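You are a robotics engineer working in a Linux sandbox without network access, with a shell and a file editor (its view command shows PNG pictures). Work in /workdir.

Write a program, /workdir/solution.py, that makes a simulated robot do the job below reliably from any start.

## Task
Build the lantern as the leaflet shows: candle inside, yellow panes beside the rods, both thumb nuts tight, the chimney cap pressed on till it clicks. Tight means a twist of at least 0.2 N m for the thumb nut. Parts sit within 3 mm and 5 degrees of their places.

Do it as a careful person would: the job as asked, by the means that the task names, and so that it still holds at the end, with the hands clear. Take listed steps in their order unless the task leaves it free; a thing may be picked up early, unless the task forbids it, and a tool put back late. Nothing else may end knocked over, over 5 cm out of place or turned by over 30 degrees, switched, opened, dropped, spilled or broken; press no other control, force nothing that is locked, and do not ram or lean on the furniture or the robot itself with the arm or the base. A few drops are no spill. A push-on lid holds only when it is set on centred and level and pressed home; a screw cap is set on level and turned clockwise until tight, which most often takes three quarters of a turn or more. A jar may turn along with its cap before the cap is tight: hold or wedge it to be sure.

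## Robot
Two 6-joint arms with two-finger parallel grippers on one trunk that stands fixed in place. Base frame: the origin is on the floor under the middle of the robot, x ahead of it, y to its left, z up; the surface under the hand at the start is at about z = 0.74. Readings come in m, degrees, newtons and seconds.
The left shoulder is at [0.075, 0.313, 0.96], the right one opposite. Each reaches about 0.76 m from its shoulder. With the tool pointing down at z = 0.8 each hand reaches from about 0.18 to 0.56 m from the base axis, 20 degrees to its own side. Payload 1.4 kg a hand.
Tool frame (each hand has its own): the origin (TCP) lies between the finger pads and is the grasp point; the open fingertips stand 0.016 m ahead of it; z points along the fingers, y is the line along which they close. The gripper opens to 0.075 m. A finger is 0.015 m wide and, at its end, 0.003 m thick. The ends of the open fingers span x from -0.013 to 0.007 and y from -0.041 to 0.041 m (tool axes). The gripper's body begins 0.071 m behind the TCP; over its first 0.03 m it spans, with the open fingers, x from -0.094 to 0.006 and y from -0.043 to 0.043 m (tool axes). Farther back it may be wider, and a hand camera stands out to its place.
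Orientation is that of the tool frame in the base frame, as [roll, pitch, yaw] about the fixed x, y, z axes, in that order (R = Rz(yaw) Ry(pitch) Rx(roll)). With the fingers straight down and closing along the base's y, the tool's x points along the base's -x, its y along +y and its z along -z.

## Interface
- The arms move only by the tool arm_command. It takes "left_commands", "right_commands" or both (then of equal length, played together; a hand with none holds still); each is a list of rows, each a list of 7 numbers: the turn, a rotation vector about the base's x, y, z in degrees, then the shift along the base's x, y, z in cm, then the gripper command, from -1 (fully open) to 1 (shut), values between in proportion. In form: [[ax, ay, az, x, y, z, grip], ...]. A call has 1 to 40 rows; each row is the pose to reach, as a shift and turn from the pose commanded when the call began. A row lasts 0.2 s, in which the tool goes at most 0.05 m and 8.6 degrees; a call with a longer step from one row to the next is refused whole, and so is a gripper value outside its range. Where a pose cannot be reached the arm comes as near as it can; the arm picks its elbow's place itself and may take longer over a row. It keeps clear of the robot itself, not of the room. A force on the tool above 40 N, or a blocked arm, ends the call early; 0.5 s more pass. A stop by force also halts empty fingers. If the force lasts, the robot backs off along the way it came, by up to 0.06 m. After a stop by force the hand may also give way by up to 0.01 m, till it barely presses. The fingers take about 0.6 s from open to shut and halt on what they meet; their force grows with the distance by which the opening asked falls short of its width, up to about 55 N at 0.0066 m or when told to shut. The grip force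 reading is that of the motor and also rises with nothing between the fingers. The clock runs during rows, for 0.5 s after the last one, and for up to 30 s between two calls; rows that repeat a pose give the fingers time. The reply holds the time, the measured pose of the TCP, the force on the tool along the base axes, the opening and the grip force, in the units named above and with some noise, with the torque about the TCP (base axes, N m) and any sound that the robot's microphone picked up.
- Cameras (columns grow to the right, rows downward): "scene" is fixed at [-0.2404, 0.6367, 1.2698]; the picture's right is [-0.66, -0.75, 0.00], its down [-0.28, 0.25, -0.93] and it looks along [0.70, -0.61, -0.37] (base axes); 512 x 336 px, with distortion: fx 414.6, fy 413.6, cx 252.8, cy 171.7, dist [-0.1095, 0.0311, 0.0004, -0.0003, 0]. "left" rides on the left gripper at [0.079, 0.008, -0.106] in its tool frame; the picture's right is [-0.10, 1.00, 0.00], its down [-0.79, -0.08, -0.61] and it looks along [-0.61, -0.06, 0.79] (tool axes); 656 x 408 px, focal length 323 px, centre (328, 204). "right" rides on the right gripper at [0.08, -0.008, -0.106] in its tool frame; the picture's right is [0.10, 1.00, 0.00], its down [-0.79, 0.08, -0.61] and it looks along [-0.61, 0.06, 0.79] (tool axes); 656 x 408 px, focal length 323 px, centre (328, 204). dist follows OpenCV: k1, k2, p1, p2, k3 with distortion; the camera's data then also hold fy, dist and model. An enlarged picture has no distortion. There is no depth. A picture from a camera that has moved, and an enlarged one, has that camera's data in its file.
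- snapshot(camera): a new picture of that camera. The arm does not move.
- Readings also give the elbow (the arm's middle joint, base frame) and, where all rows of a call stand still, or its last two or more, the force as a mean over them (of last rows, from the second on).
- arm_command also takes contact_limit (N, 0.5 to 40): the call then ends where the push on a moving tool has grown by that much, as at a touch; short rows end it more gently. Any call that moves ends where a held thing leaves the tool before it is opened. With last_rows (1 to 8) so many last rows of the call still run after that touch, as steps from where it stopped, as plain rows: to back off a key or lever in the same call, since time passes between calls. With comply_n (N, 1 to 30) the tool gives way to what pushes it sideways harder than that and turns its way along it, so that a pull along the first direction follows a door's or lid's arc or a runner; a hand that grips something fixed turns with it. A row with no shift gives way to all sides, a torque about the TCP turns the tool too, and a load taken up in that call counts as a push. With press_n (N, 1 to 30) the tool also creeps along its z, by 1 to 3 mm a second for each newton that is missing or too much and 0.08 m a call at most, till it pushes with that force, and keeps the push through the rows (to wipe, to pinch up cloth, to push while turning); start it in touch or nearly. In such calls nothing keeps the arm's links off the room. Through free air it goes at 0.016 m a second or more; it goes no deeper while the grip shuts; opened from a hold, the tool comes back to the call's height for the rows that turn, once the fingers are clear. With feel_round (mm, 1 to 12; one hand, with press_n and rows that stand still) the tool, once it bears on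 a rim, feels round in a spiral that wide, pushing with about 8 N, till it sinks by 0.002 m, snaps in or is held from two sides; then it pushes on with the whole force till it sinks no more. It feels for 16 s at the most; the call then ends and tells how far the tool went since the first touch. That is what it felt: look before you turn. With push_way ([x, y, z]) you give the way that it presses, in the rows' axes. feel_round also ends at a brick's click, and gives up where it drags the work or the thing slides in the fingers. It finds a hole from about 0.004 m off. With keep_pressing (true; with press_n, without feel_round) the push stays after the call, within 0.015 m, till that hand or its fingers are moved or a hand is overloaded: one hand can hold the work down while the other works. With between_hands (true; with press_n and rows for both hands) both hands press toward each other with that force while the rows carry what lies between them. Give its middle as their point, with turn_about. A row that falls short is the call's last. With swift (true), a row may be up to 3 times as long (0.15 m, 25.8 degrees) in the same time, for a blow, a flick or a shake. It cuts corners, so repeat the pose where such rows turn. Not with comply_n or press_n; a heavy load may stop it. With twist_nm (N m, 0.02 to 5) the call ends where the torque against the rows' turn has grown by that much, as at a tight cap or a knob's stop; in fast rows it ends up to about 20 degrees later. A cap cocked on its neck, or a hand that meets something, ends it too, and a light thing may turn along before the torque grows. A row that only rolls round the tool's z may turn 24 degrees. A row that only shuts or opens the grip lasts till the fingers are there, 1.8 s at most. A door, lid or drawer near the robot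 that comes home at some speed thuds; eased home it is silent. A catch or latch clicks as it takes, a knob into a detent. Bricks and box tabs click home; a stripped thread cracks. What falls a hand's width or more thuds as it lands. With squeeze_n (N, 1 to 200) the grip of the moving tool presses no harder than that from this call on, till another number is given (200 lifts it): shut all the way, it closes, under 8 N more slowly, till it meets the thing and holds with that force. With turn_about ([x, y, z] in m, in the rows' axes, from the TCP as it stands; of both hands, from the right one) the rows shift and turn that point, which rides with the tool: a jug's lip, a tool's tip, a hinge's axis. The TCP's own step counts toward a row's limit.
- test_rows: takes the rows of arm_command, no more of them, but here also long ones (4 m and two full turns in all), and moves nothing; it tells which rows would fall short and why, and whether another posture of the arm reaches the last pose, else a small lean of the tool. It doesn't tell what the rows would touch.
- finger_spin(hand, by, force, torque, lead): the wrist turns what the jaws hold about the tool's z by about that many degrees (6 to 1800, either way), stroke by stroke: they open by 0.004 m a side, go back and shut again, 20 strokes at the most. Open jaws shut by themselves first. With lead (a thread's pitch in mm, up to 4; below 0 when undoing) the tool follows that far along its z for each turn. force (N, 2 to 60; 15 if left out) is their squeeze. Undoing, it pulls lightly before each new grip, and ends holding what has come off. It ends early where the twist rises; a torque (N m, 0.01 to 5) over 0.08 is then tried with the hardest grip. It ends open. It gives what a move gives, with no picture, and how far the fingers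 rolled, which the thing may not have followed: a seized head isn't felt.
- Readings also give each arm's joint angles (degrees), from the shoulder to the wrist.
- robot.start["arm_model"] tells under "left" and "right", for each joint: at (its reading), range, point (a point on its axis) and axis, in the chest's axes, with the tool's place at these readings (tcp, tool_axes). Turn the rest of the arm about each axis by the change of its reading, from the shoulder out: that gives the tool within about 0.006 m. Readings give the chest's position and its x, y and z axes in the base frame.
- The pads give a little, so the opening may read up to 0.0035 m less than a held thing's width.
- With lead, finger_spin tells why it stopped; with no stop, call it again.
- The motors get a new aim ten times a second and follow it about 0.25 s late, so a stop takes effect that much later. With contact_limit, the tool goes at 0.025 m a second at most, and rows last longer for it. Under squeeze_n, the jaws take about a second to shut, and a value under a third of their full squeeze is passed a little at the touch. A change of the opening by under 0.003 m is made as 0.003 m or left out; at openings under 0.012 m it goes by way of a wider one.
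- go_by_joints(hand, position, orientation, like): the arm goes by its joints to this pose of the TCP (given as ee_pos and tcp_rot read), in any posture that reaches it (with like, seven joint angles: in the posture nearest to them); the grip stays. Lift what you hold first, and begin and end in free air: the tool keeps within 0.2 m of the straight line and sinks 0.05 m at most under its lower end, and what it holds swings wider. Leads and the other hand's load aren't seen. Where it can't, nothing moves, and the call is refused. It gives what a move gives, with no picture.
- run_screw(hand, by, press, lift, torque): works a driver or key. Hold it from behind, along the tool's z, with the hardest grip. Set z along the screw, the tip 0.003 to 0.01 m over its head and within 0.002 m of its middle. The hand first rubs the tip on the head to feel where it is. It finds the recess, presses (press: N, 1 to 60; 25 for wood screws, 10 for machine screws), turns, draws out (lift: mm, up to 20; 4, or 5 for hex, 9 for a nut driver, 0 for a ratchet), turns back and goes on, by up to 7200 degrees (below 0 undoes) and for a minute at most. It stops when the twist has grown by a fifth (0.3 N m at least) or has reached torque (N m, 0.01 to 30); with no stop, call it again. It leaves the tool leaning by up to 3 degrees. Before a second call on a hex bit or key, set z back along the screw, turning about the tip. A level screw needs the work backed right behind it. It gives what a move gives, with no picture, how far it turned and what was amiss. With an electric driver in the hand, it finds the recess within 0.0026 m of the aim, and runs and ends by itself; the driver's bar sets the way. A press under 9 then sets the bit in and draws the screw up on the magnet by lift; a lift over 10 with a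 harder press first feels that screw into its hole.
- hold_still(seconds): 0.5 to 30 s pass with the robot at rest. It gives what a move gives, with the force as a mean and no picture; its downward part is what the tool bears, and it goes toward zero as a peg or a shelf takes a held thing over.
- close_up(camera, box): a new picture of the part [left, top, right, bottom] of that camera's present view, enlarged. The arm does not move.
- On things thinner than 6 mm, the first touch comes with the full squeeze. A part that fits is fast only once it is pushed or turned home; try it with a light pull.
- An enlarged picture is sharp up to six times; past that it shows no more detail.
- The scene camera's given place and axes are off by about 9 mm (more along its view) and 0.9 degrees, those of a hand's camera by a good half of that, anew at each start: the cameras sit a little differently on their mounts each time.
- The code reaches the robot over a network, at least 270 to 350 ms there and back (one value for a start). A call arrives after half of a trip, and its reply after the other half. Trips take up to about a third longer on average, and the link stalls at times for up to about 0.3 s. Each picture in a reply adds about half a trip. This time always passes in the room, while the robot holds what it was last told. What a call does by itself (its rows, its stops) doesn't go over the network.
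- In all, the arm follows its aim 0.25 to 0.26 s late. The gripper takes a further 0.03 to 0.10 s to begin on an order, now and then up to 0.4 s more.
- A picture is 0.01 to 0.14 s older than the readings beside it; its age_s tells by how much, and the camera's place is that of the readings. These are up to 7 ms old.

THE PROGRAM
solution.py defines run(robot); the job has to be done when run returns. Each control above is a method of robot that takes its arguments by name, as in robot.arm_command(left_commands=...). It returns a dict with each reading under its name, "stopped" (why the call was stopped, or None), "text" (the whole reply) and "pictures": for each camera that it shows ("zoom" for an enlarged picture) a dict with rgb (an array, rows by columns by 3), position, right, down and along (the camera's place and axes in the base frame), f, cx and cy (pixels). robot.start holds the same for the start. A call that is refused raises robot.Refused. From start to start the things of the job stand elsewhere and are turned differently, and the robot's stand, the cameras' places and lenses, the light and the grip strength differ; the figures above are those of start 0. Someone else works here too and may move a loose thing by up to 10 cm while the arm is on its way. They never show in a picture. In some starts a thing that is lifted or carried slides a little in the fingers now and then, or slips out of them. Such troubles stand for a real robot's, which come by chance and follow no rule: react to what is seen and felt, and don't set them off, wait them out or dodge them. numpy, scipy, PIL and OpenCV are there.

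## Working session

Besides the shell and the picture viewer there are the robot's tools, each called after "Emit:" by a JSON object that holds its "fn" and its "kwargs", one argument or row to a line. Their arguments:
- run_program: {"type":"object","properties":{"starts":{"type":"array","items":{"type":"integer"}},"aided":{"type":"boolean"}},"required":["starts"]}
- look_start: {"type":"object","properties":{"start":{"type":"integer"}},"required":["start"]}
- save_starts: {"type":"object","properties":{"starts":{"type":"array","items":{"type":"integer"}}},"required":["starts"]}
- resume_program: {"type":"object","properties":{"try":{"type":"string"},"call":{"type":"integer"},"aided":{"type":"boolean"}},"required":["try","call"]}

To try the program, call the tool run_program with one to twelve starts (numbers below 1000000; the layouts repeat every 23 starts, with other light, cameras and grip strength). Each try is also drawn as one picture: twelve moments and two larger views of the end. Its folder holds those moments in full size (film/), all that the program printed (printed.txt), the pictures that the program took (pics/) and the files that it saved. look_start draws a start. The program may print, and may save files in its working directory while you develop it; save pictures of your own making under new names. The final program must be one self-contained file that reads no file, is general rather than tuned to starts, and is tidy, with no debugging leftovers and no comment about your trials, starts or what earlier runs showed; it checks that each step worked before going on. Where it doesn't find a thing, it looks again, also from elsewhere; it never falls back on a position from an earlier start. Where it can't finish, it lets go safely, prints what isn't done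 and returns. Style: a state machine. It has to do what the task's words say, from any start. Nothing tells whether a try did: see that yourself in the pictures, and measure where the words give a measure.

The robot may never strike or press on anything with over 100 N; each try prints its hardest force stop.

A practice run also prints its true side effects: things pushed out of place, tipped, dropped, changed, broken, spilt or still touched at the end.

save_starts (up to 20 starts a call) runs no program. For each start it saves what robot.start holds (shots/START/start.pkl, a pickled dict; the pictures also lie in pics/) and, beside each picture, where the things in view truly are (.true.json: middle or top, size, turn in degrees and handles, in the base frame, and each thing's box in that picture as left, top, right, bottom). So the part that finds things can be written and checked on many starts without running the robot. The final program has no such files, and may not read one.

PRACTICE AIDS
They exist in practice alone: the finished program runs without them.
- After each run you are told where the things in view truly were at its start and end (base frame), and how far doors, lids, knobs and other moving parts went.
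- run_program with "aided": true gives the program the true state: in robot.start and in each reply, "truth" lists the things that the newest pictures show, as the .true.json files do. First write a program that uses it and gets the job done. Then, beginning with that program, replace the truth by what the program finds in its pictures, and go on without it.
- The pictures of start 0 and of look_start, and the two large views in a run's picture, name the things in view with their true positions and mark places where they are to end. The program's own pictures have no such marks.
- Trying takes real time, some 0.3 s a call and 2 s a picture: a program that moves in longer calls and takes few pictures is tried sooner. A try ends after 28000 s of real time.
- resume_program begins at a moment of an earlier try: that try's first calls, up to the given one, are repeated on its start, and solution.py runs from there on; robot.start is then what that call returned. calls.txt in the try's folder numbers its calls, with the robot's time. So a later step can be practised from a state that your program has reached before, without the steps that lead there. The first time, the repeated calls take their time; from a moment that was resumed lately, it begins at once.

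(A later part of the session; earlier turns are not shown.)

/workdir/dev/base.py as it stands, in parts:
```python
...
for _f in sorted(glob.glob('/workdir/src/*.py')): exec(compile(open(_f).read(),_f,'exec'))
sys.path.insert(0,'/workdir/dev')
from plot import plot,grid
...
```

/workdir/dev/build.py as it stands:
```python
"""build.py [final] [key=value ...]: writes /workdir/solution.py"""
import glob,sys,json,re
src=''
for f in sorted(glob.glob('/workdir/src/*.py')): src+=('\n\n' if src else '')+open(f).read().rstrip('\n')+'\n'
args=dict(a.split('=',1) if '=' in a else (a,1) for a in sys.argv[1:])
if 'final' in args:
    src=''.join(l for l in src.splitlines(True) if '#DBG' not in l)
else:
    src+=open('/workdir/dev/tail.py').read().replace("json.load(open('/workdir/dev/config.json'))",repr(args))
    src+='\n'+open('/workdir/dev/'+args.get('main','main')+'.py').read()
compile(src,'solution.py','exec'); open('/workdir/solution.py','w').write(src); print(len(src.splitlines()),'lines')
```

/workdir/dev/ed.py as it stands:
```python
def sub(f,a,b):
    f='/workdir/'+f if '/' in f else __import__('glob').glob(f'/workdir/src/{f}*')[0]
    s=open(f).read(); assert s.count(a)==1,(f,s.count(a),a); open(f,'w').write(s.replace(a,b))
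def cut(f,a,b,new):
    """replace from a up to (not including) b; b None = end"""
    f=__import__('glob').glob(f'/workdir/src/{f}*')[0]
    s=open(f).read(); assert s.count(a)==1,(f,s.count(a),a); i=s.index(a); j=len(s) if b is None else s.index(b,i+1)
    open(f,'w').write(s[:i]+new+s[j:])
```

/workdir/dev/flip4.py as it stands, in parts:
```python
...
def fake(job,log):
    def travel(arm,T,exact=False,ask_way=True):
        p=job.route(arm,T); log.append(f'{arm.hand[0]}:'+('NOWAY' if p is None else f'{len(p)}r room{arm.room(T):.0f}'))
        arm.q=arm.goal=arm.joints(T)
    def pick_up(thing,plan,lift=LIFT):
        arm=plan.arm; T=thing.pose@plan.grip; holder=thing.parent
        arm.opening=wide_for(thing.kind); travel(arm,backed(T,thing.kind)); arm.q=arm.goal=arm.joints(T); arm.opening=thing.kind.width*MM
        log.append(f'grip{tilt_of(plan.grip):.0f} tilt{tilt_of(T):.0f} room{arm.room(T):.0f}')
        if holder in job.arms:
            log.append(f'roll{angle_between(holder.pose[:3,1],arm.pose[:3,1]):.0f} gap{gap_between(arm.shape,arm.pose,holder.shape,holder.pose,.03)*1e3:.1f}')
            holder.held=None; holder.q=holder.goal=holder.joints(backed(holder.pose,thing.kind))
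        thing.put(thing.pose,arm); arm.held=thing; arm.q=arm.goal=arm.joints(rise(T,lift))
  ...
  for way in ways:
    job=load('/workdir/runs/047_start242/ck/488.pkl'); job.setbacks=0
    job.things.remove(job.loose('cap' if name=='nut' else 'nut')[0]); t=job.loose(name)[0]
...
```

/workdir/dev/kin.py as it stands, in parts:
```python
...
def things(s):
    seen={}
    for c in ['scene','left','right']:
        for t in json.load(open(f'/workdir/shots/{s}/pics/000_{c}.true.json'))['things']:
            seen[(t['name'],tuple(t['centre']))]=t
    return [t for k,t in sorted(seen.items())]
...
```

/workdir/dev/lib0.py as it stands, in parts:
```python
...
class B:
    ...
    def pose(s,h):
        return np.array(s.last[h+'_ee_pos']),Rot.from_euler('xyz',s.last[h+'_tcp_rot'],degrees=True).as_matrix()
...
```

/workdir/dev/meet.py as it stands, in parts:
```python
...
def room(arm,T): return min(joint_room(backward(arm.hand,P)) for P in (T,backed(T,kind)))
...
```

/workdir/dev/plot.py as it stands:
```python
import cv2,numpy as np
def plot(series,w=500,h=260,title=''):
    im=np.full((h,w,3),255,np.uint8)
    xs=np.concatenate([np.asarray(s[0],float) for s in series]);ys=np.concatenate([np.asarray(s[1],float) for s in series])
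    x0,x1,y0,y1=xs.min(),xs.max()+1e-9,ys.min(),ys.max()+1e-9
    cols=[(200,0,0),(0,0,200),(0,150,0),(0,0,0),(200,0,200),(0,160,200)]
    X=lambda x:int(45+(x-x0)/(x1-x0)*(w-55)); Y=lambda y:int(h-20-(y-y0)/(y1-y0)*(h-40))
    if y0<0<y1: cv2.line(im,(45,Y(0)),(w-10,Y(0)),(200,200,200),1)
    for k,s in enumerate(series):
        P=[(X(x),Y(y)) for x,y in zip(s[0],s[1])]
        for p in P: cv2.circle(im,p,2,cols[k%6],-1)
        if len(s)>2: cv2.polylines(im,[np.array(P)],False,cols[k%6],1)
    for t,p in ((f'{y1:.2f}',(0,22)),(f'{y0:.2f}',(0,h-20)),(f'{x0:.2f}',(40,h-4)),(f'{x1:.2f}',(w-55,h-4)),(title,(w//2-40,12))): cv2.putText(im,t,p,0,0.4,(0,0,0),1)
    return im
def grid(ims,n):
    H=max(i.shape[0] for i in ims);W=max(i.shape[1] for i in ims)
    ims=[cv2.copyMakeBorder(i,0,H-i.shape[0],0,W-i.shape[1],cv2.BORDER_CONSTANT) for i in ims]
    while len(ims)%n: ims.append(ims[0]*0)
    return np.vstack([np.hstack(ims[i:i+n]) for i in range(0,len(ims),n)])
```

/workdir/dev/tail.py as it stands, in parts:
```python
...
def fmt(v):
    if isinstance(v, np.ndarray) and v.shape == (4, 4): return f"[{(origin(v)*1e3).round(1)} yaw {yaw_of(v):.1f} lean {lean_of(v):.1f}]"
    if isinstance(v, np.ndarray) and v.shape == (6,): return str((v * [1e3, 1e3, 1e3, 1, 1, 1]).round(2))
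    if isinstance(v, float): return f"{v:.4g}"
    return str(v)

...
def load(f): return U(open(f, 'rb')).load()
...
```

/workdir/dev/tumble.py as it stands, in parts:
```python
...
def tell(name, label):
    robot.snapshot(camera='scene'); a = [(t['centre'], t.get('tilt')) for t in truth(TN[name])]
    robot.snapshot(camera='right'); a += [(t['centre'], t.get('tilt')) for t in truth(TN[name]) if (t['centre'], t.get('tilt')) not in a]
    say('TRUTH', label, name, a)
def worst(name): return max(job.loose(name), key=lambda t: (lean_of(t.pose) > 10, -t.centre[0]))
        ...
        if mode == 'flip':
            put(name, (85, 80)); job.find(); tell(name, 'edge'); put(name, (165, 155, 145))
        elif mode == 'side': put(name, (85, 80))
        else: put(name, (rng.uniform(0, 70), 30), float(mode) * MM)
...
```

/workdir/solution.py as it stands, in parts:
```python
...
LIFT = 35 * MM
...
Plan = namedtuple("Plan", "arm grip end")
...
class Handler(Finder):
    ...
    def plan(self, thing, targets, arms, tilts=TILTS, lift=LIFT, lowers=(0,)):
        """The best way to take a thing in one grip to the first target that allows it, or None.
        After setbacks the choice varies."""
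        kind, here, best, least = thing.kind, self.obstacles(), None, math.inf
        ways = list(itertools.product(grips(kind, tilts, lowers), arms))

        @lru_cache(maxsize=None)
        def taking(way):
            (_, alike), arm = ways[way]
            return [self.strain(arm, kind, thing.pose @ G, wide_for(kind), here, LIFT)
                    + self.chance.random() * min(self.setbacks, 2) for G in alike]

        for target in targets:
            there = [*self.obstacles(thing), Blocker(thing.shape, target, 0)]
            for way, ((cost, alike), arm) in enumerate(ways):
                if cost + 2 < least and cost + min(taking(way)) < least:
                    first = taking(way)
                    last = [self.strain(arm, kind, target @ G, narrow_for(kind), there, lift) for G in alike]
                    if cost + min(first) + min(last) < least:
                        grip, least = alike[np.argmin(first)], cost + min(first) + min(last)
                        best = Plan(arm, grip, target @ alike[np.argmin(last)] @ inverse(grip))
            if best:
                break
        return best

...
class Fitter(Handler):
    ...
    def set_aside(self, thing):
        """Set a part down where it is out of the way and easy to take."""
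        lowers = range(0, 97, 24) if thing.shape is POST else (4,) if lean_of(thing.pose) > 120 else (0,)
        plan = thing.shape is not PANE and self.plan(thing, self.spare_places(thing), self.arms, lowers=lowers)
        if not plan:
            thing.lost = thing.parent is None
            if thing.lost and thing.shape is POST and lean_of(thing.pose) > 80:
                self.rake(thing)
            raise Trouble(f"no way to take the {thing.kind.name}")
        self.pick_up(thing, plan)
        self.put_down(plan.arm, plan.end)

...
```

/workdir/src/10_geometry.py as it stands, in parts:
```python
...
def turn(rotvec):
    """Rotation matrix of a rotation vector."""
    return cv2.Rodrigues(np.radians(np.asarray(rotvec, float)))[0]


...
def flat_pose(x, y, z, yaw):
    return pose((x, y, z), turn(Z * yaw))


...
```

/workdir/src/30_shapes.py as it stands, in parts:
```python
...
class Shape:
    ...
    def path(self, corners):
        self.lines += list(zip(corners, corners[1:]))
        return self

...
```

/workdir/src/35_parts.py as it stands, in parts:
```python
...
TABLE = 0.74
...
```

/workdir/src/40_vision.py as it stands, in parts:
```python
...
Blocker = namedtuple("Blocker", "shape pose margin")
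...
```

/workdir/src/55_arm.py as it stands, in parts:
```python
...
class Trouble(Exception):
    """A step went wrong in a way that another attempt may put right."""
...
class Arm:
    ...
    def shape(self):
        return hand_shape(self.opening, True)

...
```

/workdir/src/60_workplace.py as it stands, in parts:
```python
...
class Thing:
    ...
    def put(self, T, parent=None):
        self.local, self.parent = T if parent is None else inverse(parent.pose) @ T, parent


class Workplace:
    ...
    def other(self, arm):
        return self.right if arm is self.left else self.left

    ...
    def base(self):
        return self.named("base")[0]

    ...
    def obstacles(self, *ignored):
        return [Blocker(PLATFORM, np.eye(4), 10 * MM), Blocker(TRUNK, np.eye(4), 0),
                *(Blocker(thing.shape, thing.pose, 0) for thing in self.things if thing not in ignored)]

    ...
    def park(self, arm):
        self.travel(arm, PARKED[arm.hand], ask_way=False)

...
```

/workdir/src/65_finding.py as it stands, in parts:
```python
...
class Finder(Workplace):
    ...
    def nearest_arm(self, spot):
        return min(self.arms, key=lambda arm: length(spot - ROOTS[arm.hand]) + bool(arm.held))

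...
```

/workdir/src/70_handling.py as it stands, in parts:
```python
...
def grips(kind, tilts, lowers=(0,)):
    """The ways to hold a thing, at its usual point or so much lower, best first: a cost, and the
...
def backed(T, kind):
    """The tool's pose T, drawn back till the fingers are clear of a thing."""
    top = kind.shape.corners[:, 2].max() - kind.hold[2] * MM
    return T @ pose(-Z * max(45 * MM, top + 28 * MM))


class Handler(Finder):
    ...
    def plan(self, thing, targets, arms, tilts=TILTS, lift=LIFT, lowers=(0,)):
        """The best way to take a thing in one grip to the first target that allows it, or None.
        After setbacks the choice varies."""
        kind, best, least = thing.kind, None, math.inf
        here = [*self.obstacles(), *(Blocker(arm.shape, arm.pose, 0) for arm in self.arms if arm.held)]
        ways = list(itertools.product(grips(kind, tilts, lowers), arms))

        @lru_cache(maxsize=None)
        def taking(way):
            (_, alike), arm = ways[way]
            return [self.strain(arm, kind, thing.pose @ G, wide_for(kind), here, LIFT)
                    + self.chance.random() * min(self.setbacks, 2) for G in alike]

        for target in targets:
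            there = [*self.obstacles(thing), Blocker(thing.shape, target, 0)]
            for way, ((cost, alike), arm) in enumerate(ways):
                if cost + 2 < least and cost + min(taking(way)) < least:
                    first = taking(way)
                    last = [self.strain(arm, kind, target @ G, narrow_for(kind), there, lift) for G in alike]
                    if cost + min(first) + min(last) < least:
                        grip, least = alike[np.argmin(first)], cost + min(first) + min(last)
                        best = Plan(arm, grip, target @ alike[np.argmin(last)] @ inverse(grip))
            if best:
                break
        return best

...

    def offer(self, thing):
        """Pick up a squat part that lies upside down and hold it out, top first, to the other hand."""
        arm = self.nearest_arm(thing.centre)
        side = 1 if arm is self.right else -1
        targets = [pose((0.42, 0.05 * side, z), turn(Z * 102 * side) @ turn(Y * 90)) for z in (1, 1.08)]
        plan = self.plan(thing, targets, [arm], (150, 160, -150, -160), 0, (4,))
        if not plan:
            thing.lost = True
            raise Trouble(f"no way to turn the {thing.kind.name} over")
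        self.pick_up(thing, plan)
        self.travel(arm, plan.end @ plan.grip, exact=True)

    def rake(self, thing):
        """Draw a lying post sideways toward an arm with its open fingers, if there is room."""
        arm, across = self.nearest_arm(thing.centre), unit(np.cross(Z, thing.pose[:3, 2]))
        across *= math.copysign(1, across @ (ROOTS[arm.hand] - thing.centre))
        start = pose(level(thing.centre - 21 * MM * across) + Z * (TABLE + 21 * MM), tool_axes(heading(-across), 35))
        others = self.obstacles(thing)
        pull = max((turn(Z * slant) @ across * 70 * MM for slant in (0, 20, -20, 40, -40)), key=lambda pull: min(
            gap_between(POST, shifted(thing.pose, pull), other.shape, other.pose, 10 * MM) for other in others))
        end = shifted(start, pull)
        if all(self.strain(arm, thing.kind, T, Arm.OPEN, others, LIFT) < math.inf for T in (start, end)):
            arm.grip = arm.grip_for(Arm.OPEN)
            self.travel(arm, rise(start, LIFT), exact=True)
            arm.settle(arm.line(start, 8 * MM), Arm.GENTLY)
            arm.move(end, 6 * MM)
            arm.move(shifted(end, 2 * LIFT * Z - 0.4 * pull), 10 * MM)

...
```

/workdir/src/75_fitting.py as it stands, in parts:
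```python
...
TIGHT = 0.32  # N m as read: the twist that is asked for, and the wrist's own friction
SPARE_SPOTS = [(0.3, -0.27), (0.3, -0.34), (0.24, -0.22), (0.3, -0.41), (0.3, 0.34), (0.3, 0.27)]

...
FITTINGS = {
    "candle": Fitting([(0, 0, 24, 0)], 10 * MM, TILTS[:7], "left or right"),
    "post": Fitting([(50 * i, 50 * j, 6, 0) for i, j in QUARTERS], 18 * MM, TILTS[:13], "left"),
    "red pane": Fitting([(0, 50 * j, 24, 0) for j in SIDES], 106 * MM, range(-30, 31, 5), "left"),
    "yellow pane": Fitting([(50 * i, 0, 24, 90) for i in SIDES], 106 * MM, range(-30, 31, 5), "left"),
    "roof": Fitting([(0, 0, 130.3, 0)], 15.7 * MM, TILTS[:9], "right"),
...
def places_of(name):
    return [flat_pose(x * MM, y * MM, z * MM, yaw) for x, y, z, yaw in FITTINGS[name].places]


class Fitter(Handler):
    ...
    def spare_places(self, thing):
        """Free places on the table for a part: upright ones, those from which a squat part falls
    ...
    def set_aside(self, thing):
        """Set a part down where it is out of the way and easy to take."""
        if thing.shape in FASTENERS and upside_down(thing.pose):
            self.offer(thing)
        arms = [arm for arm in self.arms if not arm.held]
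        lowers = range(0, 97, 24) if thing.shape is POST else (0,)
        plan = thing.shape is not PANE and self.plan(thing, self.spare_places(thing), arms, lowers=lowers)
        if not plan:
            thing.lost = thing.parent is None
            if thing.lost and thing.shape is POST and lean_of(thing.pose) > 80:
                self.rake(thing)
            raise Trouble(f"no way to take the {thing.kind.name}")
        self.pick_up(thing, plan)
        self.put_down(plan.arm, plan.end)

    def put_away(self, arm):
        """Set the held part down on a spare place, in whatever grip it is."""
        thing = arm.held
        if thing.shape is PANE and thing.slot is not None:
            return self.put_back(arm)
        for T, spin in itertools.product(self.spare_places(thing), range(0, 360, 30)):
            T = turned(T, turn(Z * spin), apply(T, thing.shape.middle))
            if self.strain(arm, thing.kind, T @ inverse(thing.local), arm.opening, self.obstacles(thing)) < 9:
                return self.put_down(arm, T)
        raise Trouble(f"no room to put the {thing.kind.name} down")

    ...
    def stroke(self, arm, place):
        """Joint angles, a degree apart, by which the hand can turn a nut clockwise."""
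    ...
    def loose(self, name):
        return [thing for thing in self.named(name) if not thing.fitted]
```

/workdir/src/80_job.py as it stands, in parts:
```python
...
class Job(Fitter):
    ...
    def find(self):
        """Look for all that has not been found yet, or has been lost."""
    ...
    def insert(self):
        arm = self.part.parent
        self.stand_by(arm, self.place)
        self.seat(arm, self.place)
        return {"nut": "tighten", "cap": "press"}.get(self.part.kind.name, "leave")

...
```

```bash
cd /workdir; python3 - <<'E'
import sys; sys.path.insert(0,'/workdir/dev')
from ed import *
sub('70','''        kind, best, least = thing.kind, None, math.inf
        here = [*self.obstacles(), *(Blocker(arm.shape, arm.pose, 0) for arm in self.arms if arm.held)]
''','''        kind, here, best, least = thing.kind, self.obstacles(), None, math.inf
''')
cut('70','    def offer(self, thing):','    def rake(self, thing):','')
sub('75','''            self.offer(thing)
        arms = [arm for arm in self.arms if not arm.held]
''','''            return self.turn_over(thing)
''')
sub('75','self.spare_places(thing), arms, lowers','self.spare_places(thing), self.arms, lowers')
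sub('75','''    def put_away(self, arm):''','''    def turn_over(self, thing):
        """Hold a squat part that lies upside down out to the other hand, which sets it down upright."""
        kind, giver = thing.kind, self.nearest_arm(thing.centre)
        taker, side = self.other(giver), 1 if giver is self.right else -1
        meetings = [pose((0.42, 0.05 * side, z), turn(Z * 102 * side) @ turn(Y * 90)) for z in (1, 1.08)]
        plan = self.plan(thing, meetings, [giver], (150, 160, -150, -160), 0, (4,))
        if not plan:
            thing.lost = True
            raise Trouble(f"no way to turn the {kind.name} over")
        self.pick_up(thing, plan)
        self.travel(giver, plan.end @ plan.grip, exact=True)
        crosswise = [G for G in grips(kind, (0,))[0][1] if abs(G[:3, 1] @ plan.grip[:3, 1]) < 0.1]
        grip = max(crosswise, key=lambda G: taker.room(backed(thing.pose @ G, kind)))
        self.pick_up(thing, Plan(taker, grip, None))
        self.put_away(taker)

    def put_away(self, arm):''')
E
cd dev; (python3 flip4.py nut 180 > ../tmp/f1.txt &  python3 flip4.py cap 160 '[0,150]' > ../tmp/f2.txt; wait); cut -c1-200 ../tmp/f1.txt; head -8 ../tmp/f2.txt;  tail -6 ../tmp/f2.txt
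cat > both.py <<'E'
from base import *
job=load('/workdir/runs/047_start242/ck/488.pkl'); job.setbacks=0
print(fmt(job.base.pose),[(t.kind.name,fmt(t.pose)) for t in job.things if t.parent is None])
for name in('nut','cap'):
  t=job.loose(name)[0]
  for x,y in [(.3,.34),(.3,.27),(.42,0),(.41,.04),(.4,-.05),(.44,0)]:
    t.put(flat_pose(x,y,TABLE,0)); s=''
    for place in places_of(name):
      for arm in job.arms:
        f=FITTINGS[name]; p=job.plan(t,[job.base.pose@place],[arm],f.tilts,f.entry+LIFT/2)
        s+=f' {arm.hand[0]}:'+(f'{arm.room(t.pose@p.grip):.0f}/{arm.room(p.end@p.grip):.0f}' if p else '--')
        if name=='nut' and x==.3 and y==.34:
          try: s+=f'(stroke {len(job.stroke(arm,place))})'
          except Trouble: s+='(no stroke)'
    print(name,x,y,s)
  job.things.remove(t)
E
python3 both.py
```

```text
nut 0.408 -0.242 0 r:12r room22 | grip150 tilt30 room23 | r:21r room27 | l:32r room10 | grip0 tilt90 room14 | roll90 gap5.0 | l:19r room17 | down lean0 [0.3  0.34] 2s
nut 0.43 -0.17 0 r:14r room25 | grip150 tilt30 room29 | r:19r room27 | l:31r room10 | grip0 tilt90 room14 | roll90 gap5.0 | l:20r room17 | down lean0 [0.3  0.34] 2s
nut 0.48 -0.24 0 r:13r room33 | grip150 tilt30 room38 | r:16r room27 | l:32r room10 | grip0 tilt90 room14 | roll90 gap5.0 | l:19r room17 | down lean0 [0.3  0.34] 2s
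nut 0.52 -0.2 0 r:14r room46 | grip150 tilt30 room52 | r:17r room27 | l:32r room10 | grip0 tilt90 room14 | roll90 gap5.0 | l:19r room13 | down lean0 [0.3  0.34] 2s
nut 0.5 -0.34 0 r:13r room39 | grip150 tilt30 room43 | r:17r room27 | l:32r room10 | grip0 tilt90 room14 | roll90 gap5.0 | l:19r room13 | down lean0 [0.3  0.34] 2s
nut 0.47 -0.43 0 r:13r room35 | grip150 tilt30 room39 | r:16r room27 | l:32r room10 | grip0 tilt90 room14 | roll90 gap5.0 | l:19r room17 | down lean0 [0.3  0.34] 2s
nut 0.35 -0.3 0 r:17r room27 | grip150 tilt30 room37 | r:16r room33 | l:33r room10 | grip0 tilt90 room17 | roll90 gap2.8 | l:19r room13 | down lean0 [0.3  0.34] 1s
nut 0.3 -0.18 0 r:16r room27 | grip150 tilt30 room36 | r:17r room33 | l:33r room10 | grip0 tilt90 room17 | roll90 gap2.8 | l:21r room19 | down lean0 [0.3  0.34] 2s
nut 0.42 -0.05 0 r:21r room22 | grip150 tilt30 room31 | r:21r room33 | l:33r room10 | grip0 tilt90 room17 | roll90 gap2.8 | l:19r room16 | down lean0 [0.3  0.34] 1s
nut 0.56 -0.3 0 r:15r room56 | grip150 tilt30 room57 | r:18r room27 | l:32r room10 | grip0 tilt90 room14 | roll90 gap5.0 | l:19r room17 | down lean0 [0.3  0.34] 2s
nut 0.4 0.1 0 l:13r room24 | grip150 tilt30 room27 | l:20r room21 | r:30r room10 | grip0 tilt90 room17 | roll90 gap5.0 | r:19r room11 | down lean0 [ 0.3  -0.27] 2s
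nut 0.3 0.2 0 l:17r room32 | grip150 tilt30 room38 | l:15r room34 | r:30r room9 | grip0 tilt90 room15 | roll90 gap2.8 | r:19r room20 | down lean0 [ 0.3  -0.27] 1s
cap 0.408 -0.242 0 r:18r room20 | grip150 tilt12 room28 | r:12r room33 | l:30r room10 | grip0 tilt90 room17 | roll90 gap5.4 | l:21r room23 | down lean0 [0.3  0.34] 2s
cap 0.408 -0.242 150 r:12r room39 | grip150 tilt12 room39 | r:21r room27 | l:30r room10 | grip0 tilt90 room14 | roll90 gap8.4 | l:20r room24 | down lean0 [0.3  0.34] 2s
cap 0.43 -0.17 0 r:19r room24 | grip150 tilt16 room32 | r:14r room33 | l:30r room10 | grip0 tilt90 room17 | roll90 gap5.4 | l:21r room21 | down lean0 [0.3  0.34] 1s
cap 0.43 -0.17 150 r:14r room49 | grip150 tilt12 room50 | r:23r room27 | l:30r room10 | grip0 tilt90 room14 | roll90 gap8.4 | l:20r room24 | down lean0 [0.3  0.34] 2s
cap 0.48 -0.24 0 r:21r room18 | grip150 tilt21 room26 | r:14r room33 | l:30r room10 | grip0 tilt90 room17 | roll90 gap5.4 | l:21r room19 | down lean0 [0.3  0.34] 1s
cap 0.48 -0.24 150 r:15r room43 | grip150 tilt12 room49 | r:23r room27 | l:30r room10 | grip0 tilt90 room14 | roll90 gap8.4 | l:20r room24 | down lean0 [0.3  0.34] 2s
cap 0.52 -0.2 0 r:20r room21 | grip150 tilt50 room30 | r:17r room27 | l:30r room10 | grip0 tilt90 room14 | roll90 gap8.4 | l:19r room17 | down lean0 [0.3  0.34] 2s
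cap 0.52 -0.2 150 r:18r room35 | grip150 tilt12 room38 | r:25r room27 | l:30r room10 | grip0 tilt90 room14 | roll90 gap8.4 | l:20r room24 | down lean0 [0.3  0.34] 2s
cap 0.56 -0.3 0 r:19r room28 | grip150 tilt50 room37 | r:16r room27 | l:30r room10 | grip0 tilt90 room14 | roll90 gap8.4 | l:19r room17 | down lean0 [0.3  0.34] 2s
cap 0.56 -0.3 150 r:21r room20 | grip150 tilt12 room19 | r:27r room27 | l:30r room10 | grip0 tilt90 room14 | roll90 gap8.4 | l:20r room24 | down lean0 [0.3  0.34] 2s
cap 0.4 0.1 0 l:23r room8 | grip150 tilt21 room18 | l:12r room34 | r:29r room9 | grip0 tilt90 room16 | roll90 gap5.4 | r:21r room28 | down lean0 [ 0.3  -0.27] 2s
cap 0.4 0.1 150 l:15r room45 | grip150 tilt16 room53 | l:20r room21 | r:31r room10 | grip0 tilt90 room17 | roll90 gap8.4 | r:19r room28 | down lean0 [ 0.3  -0.27] 2s
cap 0.3 0.2 0 l:14r room36 | grip150 tilt12 room37 | l:12r room34 | r:32r room9 | grip0 tilt90 room16 | roll90 gap5.4 | r:20r room28 | down lean0 [ 0.3  -0.27] 1s
cap 0.3 0.2 150 l:9r room16 | grip150 tilt12 room14 | l:19r room21 | r:31r room10 | grip0 tilt90 room17 | roll90 gap8.4 | r:19r room28 | down lean0 [ 0.3  -0.27] 2s
[[288.2 -14.9 740. ] yaw -80.6 lean 0.0] [('rack', '[[513.  256.9 739.8] yaw -2.6 lean 0.2]'), ('board', '[[ 548.4 -260.6  740. ] yaw 0.0 lean 0.0]'), ('cap', '[[ 443.  -394.7  739.9] yaw 0.0 lean 0.3]'), ('nut', '[[ 408.4 -242.3  754.2] yaw 180.0 lean 179.9]')]
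nut 0.3 0.34  l:19/28(stroke 169) r:--(stroke 169) l:19/10(stroke 74) r:--(stroke 169)
nut 0.3 0.27  l:19/28 r:-- l:19/10 r:--
nut 0.42 0  l:23/28 r:24/17 l:23/10 r:24/23
nut 0.41 0.04  l:36/28 r:22/17 l:36/10 r:22/23
nut 0.4 -0.05  l:-- r:-- l:-- r:--
nut 0.44 0  l:18/28 r:23/17 l:18/10 r:23/23
cap 0.3 0.34  l:30/20 r:--
cap 0.3 0.27  l:30/20 r:--
cap 0.42 0  l:43/25 r:36/22
cap 0.41 0.04  l:47/25 r:26/22
cap 0.4 -0.05  l:-- r:--
cap 0.44 0  l:35/25 r:27/22
```

```bash
cd /workdir; python3 - <<'E'
import sys; sys.path.insert(0,'/workdir/dev')
from ed import *
sub('75','(0.3, -0.41), (0.3, 0.34)','(0.3, -0.41), (0.43, 0.01), (0.3, 0.34)')
sub('dev/tumble.py','''            put(name, (85, 80)); job.find(); tell(name, 'edge'); put(name, (165, 155, 145))
''','''            t = worst(name); t.put(t.pose @ pose(2 * t.shape.middle, turn(Y * 180))); job.refresh = lambda *a: True
            try: job.turn_over(t)
            finally: del job.refresh
            t.lost = True; tell(name, 'flipped')
''')
E
cd dev; python3 flip4.py nut 180 | cut -c1-200 | head -3; cd ..; python3 dev/build.py 'until=fetch:candle' after=tumble trials=cap:side,nut:flip,cap:side,nut:40; ls STOP 2>/dev/null; cat tmp/layouts.txt | head -30
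```

```text
nut 0.408 -0.242 0 r:12r room22 | grip150 tilt30 room23 | r:21r room27 | l:32r room10 | grip0 tilt90 room14 | roll90 gap5.0 | l:NOWAY | down lean0 [0.43 0.01] 2s
nut 0.43 -0.17 0 r:14r room25 | grip150 tilt30 room29 | r:19r room27 | l:31r room10 | grip0 tilt90 room14 | roll90 gap5.0 | l:NOWAY | down lean0 [0.43 0.01] 2s
nut 0.48 -0.24 0 r:13r room33 | grip150 tilt30 room38 | r:16r room27 | l:32r room10 | grip0 tilt90 room14 | roll90 gap5.0 | l:NOWAY | down lean0 [0.43 0.01] 2s
2635 lines
--- 0 [0.2365, 0.4901, 0.9651] [0.3169, -0.1086, 0.9654] [0.0001, 0.0, 0.9598] [-0.2404  0.6367  1.2698]
   chimney cap [0.479, -0.353, 0.757] [0.034, 0.034, 0.024] 7.0 22
   lantern base [0.486, 0.076, 0.813] [0.188, 0.134, 0.146] -106.0 0
   lantern roof [0.603, -0.239, 0.781] [0.188, 0.134, 0.062] -95.0 0
   pillar candle [0.371, -0.104, 0.77] [0.038, 0.038, 0.06] -67.0 0
   square parts board [0.568, -0.236, 0.745] [0.22, 0.22, 0.01] -95.0 0
   teal t-shirt [0.503, 0.589, 0.772] None None None
   thumb nut [0.39, -0.193, 0.747] [0.026, 0.026, 0.015] 150.0 0
   thumb nut [0.491, -0.257, 0.757] [0.026, 0.026, 0.015] 85.0 0
   gro [0.453, 0.258] -90.0 gro [0.499, 0.258] -90.0 gro [0.545, 0.258] -90.0 gro [0.591, 0.258] -90.0 red [0.543, 0.364] -90.0 red [0.589, 0.364] -90.0 yel [0.454, 0.364] -90.0 yel [0.5, 0.364] -90.0
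--- 1 [0.238, 0.4917, 0.9645] [0.3208, -0.0901, 0.9648] [-0.0001, -0.0001, 0.9599] [ 0.2016 -0.8988  1.1265]
   chimney cap [0.446, -0.32, 0.758] [0.034, 0.034, 0.024] 8.0 25
   lantern base [0.475, 0.079, 0.813] [0.188, 0.134, 0.146] -76.0 0
   lantern roof [0.632, -0.312, 0.781] [0.188, 0.134, 0.062] -157.0 0
   pillar candle [0.4, -0.108, 0.77] [0.038, 0.038, 0.06] -123.0 0
   square parts board [0.565, -0.227, 0.745] [0.22, 0.22, 0.01] -88.0 0
   teal t-shirt [0.503, 0.589, 0.772] None None None
   thumb nut [0.491, -0.256, 0.757] [0.026, 0.026, 0.015] 92.0 0
   thumb nut [0.503, -0.176, 0.757] [0.026, 0.026, 0.015] 30.0 0
   gro [0.441, 0.264] -98.0 gro [0.486, 0.258] -98.0 gro [0.532, 0.251] -98.0 gro [0.577, 0.245] -98.0 red [0.545, 0.356] -98.0 red [0.591, 0.35] -98.0 yel [0.457, 0.369] -98.0 yel [0.503, 0.363] -98.0
--- 2 [0.2599, 0.4632, 0.9908] [0.3051, -0.138, 1.0121] [-0.0001, 0.0, 0.9601] [ 0.1141 -0.8396  1.1901]
   chimney cap [0.494, -0.414, 0.752] [0.034, 0.034, 0.024] 11.0 0
   lantern base [0.494, 0.018, 0.813] [0.188, 0.134, 0.146] -111.0 0
   lantern roof [0.646, -0.326, 0.781] [0.188, 0.134, 0.062] 176.0 0
   pillar candle [0.415, -0.225, 0.77] [0.038, 0.038, 0.06] 141.0 0
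   square parts board [0.56, -0.26, 0.745] [0.22, 0.22, 0.01] -90.0 0
   teal t-shirt [0.503, 0.539, 0.772] None None None
   thumb nut [0.485, -0.287, 0.757] [0.026, 0.026, 0.015] 90.0 0
   thumb nut [0.501, -0.243, 0.757] [0.026, 0.026, 0.015] 38.0 0
   gro [0.466, 0.182] -81.0 gro [0.512, 0.189] -81.0 gro [0.557, 0.197] -81.0 gro [0.603, 0.204] -81.0 red [0.539, 0.301] -81.0 red [0.584, 0.308] -81.0 yel [0.451, 0.287] -81.0 yel [0.497, 0.294] -81.0
```

```bash
cd /workdir; python3 - <<'E'
import sys; sys.path.insert(0,'/workdir/dev')
from ed import *
sub('75','''        self.put_away(taker)
''','''        self.park(giver)
        self.put_away(taker)
''')
E
cd dev; python3 flip4.py nut 180 | cut -c1-200 | head -3; cd ..; python3 dev/build.py 'until=fetch:candle' after=tumble trials=cap:side,nut:flip,cap:side,nut:flip
```

```text
nut 0.408 -0.242 0 r:12r room22 | grip150 tilt30 room23 | r:21r room27 | l:32r room10 | grip0 tilt90 room14 | roll90 gap5.0 | r:29r room13 | l:25r room13 | down lean0 [0.43 0.01] 3s
nut 0.43 -0.17 0 r:14r room25 | grip150 tilt30 room29 | r:19r room27 | l:31r room10 | grip0 tilt90 room14 | roll90 gap5.0 | r:29r room13 | l:25r room13 | down lean0 [0.43 0.01] 2s
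nut 0.48 -0.24 0 r:13r room33 | grip150 tilt30 room38 | r:16r room27 | l:32r room10 | grip0 tilt90 room14 | roll90 gap5.0 | r:29r room13 | l:25r room13 | down lean0 [0.43 0.01] 2s
2636 lines
```

Emit:
{"fn": "run_program", "kwargs": {
  "starts": [2,3],
  "aided": true
}}

```text
start 2: the program ran to its end; ended at 635 s after 251 calls; force stops 0; side effects: none; picture: runs/049_start2/film.png
truly, at the start (base frame, m): lantern base middle [0.494, 0.018, 0.813], turned -111.0 degrees; grooved post middle [0.603, 0.204, 0.812], turned -81.0 degrees; grooved post middle [0.557, 0.197, 0.812], turned -81.0 degrees; grooved post middle [0.512, 0.189, 0.812], turned -81.0 degrees; grooved post middle [0.466, 0.182, 0.812], turned -81.0 degrees; red glass pane middle [0.584, 0.308, 0.802], turned -81.0 degrees; red glass pane middle [0.539, 0.301, 0.802], turned -81.0 degrees; yellow glass pane middle [0.497, 0.294, 0.802], turned -81.0 degrees; yellow glass pane middle [0.451, 0.287, 0.802], turned -81.0 degrees; pillar candle middle [0.415, -0.225, 0.77], turned 141.0 degrees; lantern roof middle [0.646, -0.326, 0.781], turned 176.0 degrees; thumb nut middle [0.501, -0.243, 0.757], turned 38.0 degrees; thumb nut middle [0.485, -0.287, 0.757], turned 90.0 degrees; chimney cap middle [0.494, -0.414, 0.752], turned 11.0 degrees; teal t-shirt middle [0.503, 0.539, 0.772], its own corners (two of the hem, then the upper outer ends) [[0.424, 0.535, 0.741], [0.496, 0.543, 0.741], [0.552, 0.441, 0.741], [0.448, 0.616, 0.741]], the middle of its top edge [0.587, 0.517, 0.745], 20% lying open; square parts board middle [0.56, -0.26, 0.745], turned -90.0 degrees
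truly, at the end (base frame, m): lantern base middle [0.275, -0.017, 0.813], turned -103.0 degrees; grooved post middle [0.603, 0.204, 0.812], turned -81.0 degrees; grooved post middle [0.557, 0.197, 0.812], turned -81.0 degrees; grooved post middle [0.512, 0.189, 0.812], turned -81.0 degrees; grooved post middle [0.466, 0.182, 0.812], turned -81.0 degrees; red glass pane middle [0.584, 0.308, 0.802], turned -81.0 degrees; red glass pane middle [0.539, 0.301, 0.802], turned -81.0 degrees; yellow glass pane middle [0.497, 0.294, 0.802], turned -81.0 degrees; yellow glass pane middle [0.451, 0.287, 0.802], turned -81.0 degrees; pillar candle middle [0.415, -0.225, 0.77], turned 141.0 degrees; lantern roof middle [0.646, -0.326, 0.781], turned 176.0 degrees; thumb nut middle [0.501, -0.243, 0.757], turned 38.0 degrees; thumb nut middle [0.381, -0.152, 0.747], turned -20.0 degrees; chimney cap middle [0.422, 0.005, 0.752], turned 152.0 degrees; square parts board middle [0.56, -0.26, 0.745], turned -90.0 degrees; pane stand middle [0.524, 0.258, 0.757], turned -81.0 degrees

start 3: the program ran to its end; ended at 691 s after 265 calls; force stops 0; side effects: none; picture: runs/049_start3/film.png
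truly, at the start (base frame, m): lantern base middle [0.466, 0.041, 0.813], turned -108.0 degrees; grooved post middle [0.62, 0.25, 0.812], turned -91.0 degrees; grooved post middle [0.574, 0.25, 0.812], turned -91.0 degrees; grooved post middle [0.528, 0.251, 0.812], turned -91.0 degrees; grooved post middle [0.482, 0.251, 0.812], turned -91.0 degrees; red glass pane middle [0.619, 0.356, 0.802], turned -91.0 degrees; red glass pane middle [0.573, 0.356, 0.802], turned -91.0 degrees; yellow glass pane middle [0.53, 0.356, 0.802], turned -91.0 degrees; yellow glass pane middle [0.484, 0.357, 0.802], turned -91.0 degrees; pillar candle middle [0.524, -0.171, 0.78], turned 169.0 degrees; lantern roof middle [0.644, -0.244, 0.781], turned 98.0 degrees; thumb nut middle [0.419, -0.193, 0.747], turned 139.0 degrees; thumb nut middle [0.476, -0.232, 0.757], turned 92.0 degrees; chimney cap middle [0.489, -0.341, 0.752], turned -132.0 degrees; square parts board middle [0.55, -0.202, 0.745], turned -88.0 degrees; teal t-shirt middle [0.503, 0.589, 0.772], its own corners (two of the hem, then the upper outer ends) [[0.424, 0.585, 0.741], [0.496, 0.593, 0.741], [0.552, 0.491, 0.741], [0.448, 0.666, 0.741]], the middle of its top edge [0.587, 0.566, 0.745], 20% lying open
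truly, at the end (base frame, m): lantern base middle [0.278, -0.012, 0.813], turned -104.0 degrees; grooved post middle [0.62, 0.25, 0.812], turned -91.0 degrees; grooved post middle [0.574, 0.25, 0.812], turned -91.0 degrees; grooved post middle [0.528, 0.251, 0.812], turned -91.0 degrees; grooved post middle [0.482, 0.251, 0.812], turned -91.0 degrees; red glass pane middle [0.619, 0.356, 0.802], turned -91.0 degrees; red glass pane middle [0.573, 0.356, 0.802], turned -91.0 degrees; yellow glass pane middle [0.53, 0.356, 0.802], turned -91.0 degrees; yellow glass pane middle [0.484, 0.357, 0.802], turned -91.0 degrees; pillar candle middle [0.524, -0.171, 0.78], turned 169.0 degrees; lantern roof middle [0.644, -0.244, 0.781], turned 98.0 degrees; thumb nut middle [0.232, -0.221, 0.747], turned -37.0 degrees; thumb nut middle [0.476, -0.232, 0.757], turned 92.0 degrees; chimney cap middle [0.293, -0.337, 0.752], turned 166.0 degrees; square parts board middle [0.55, -0.202, 0.745], turned -88.0 degrees; pane stand middle [0.551, 0.316, 0.757], turned -91.0 degrees
```

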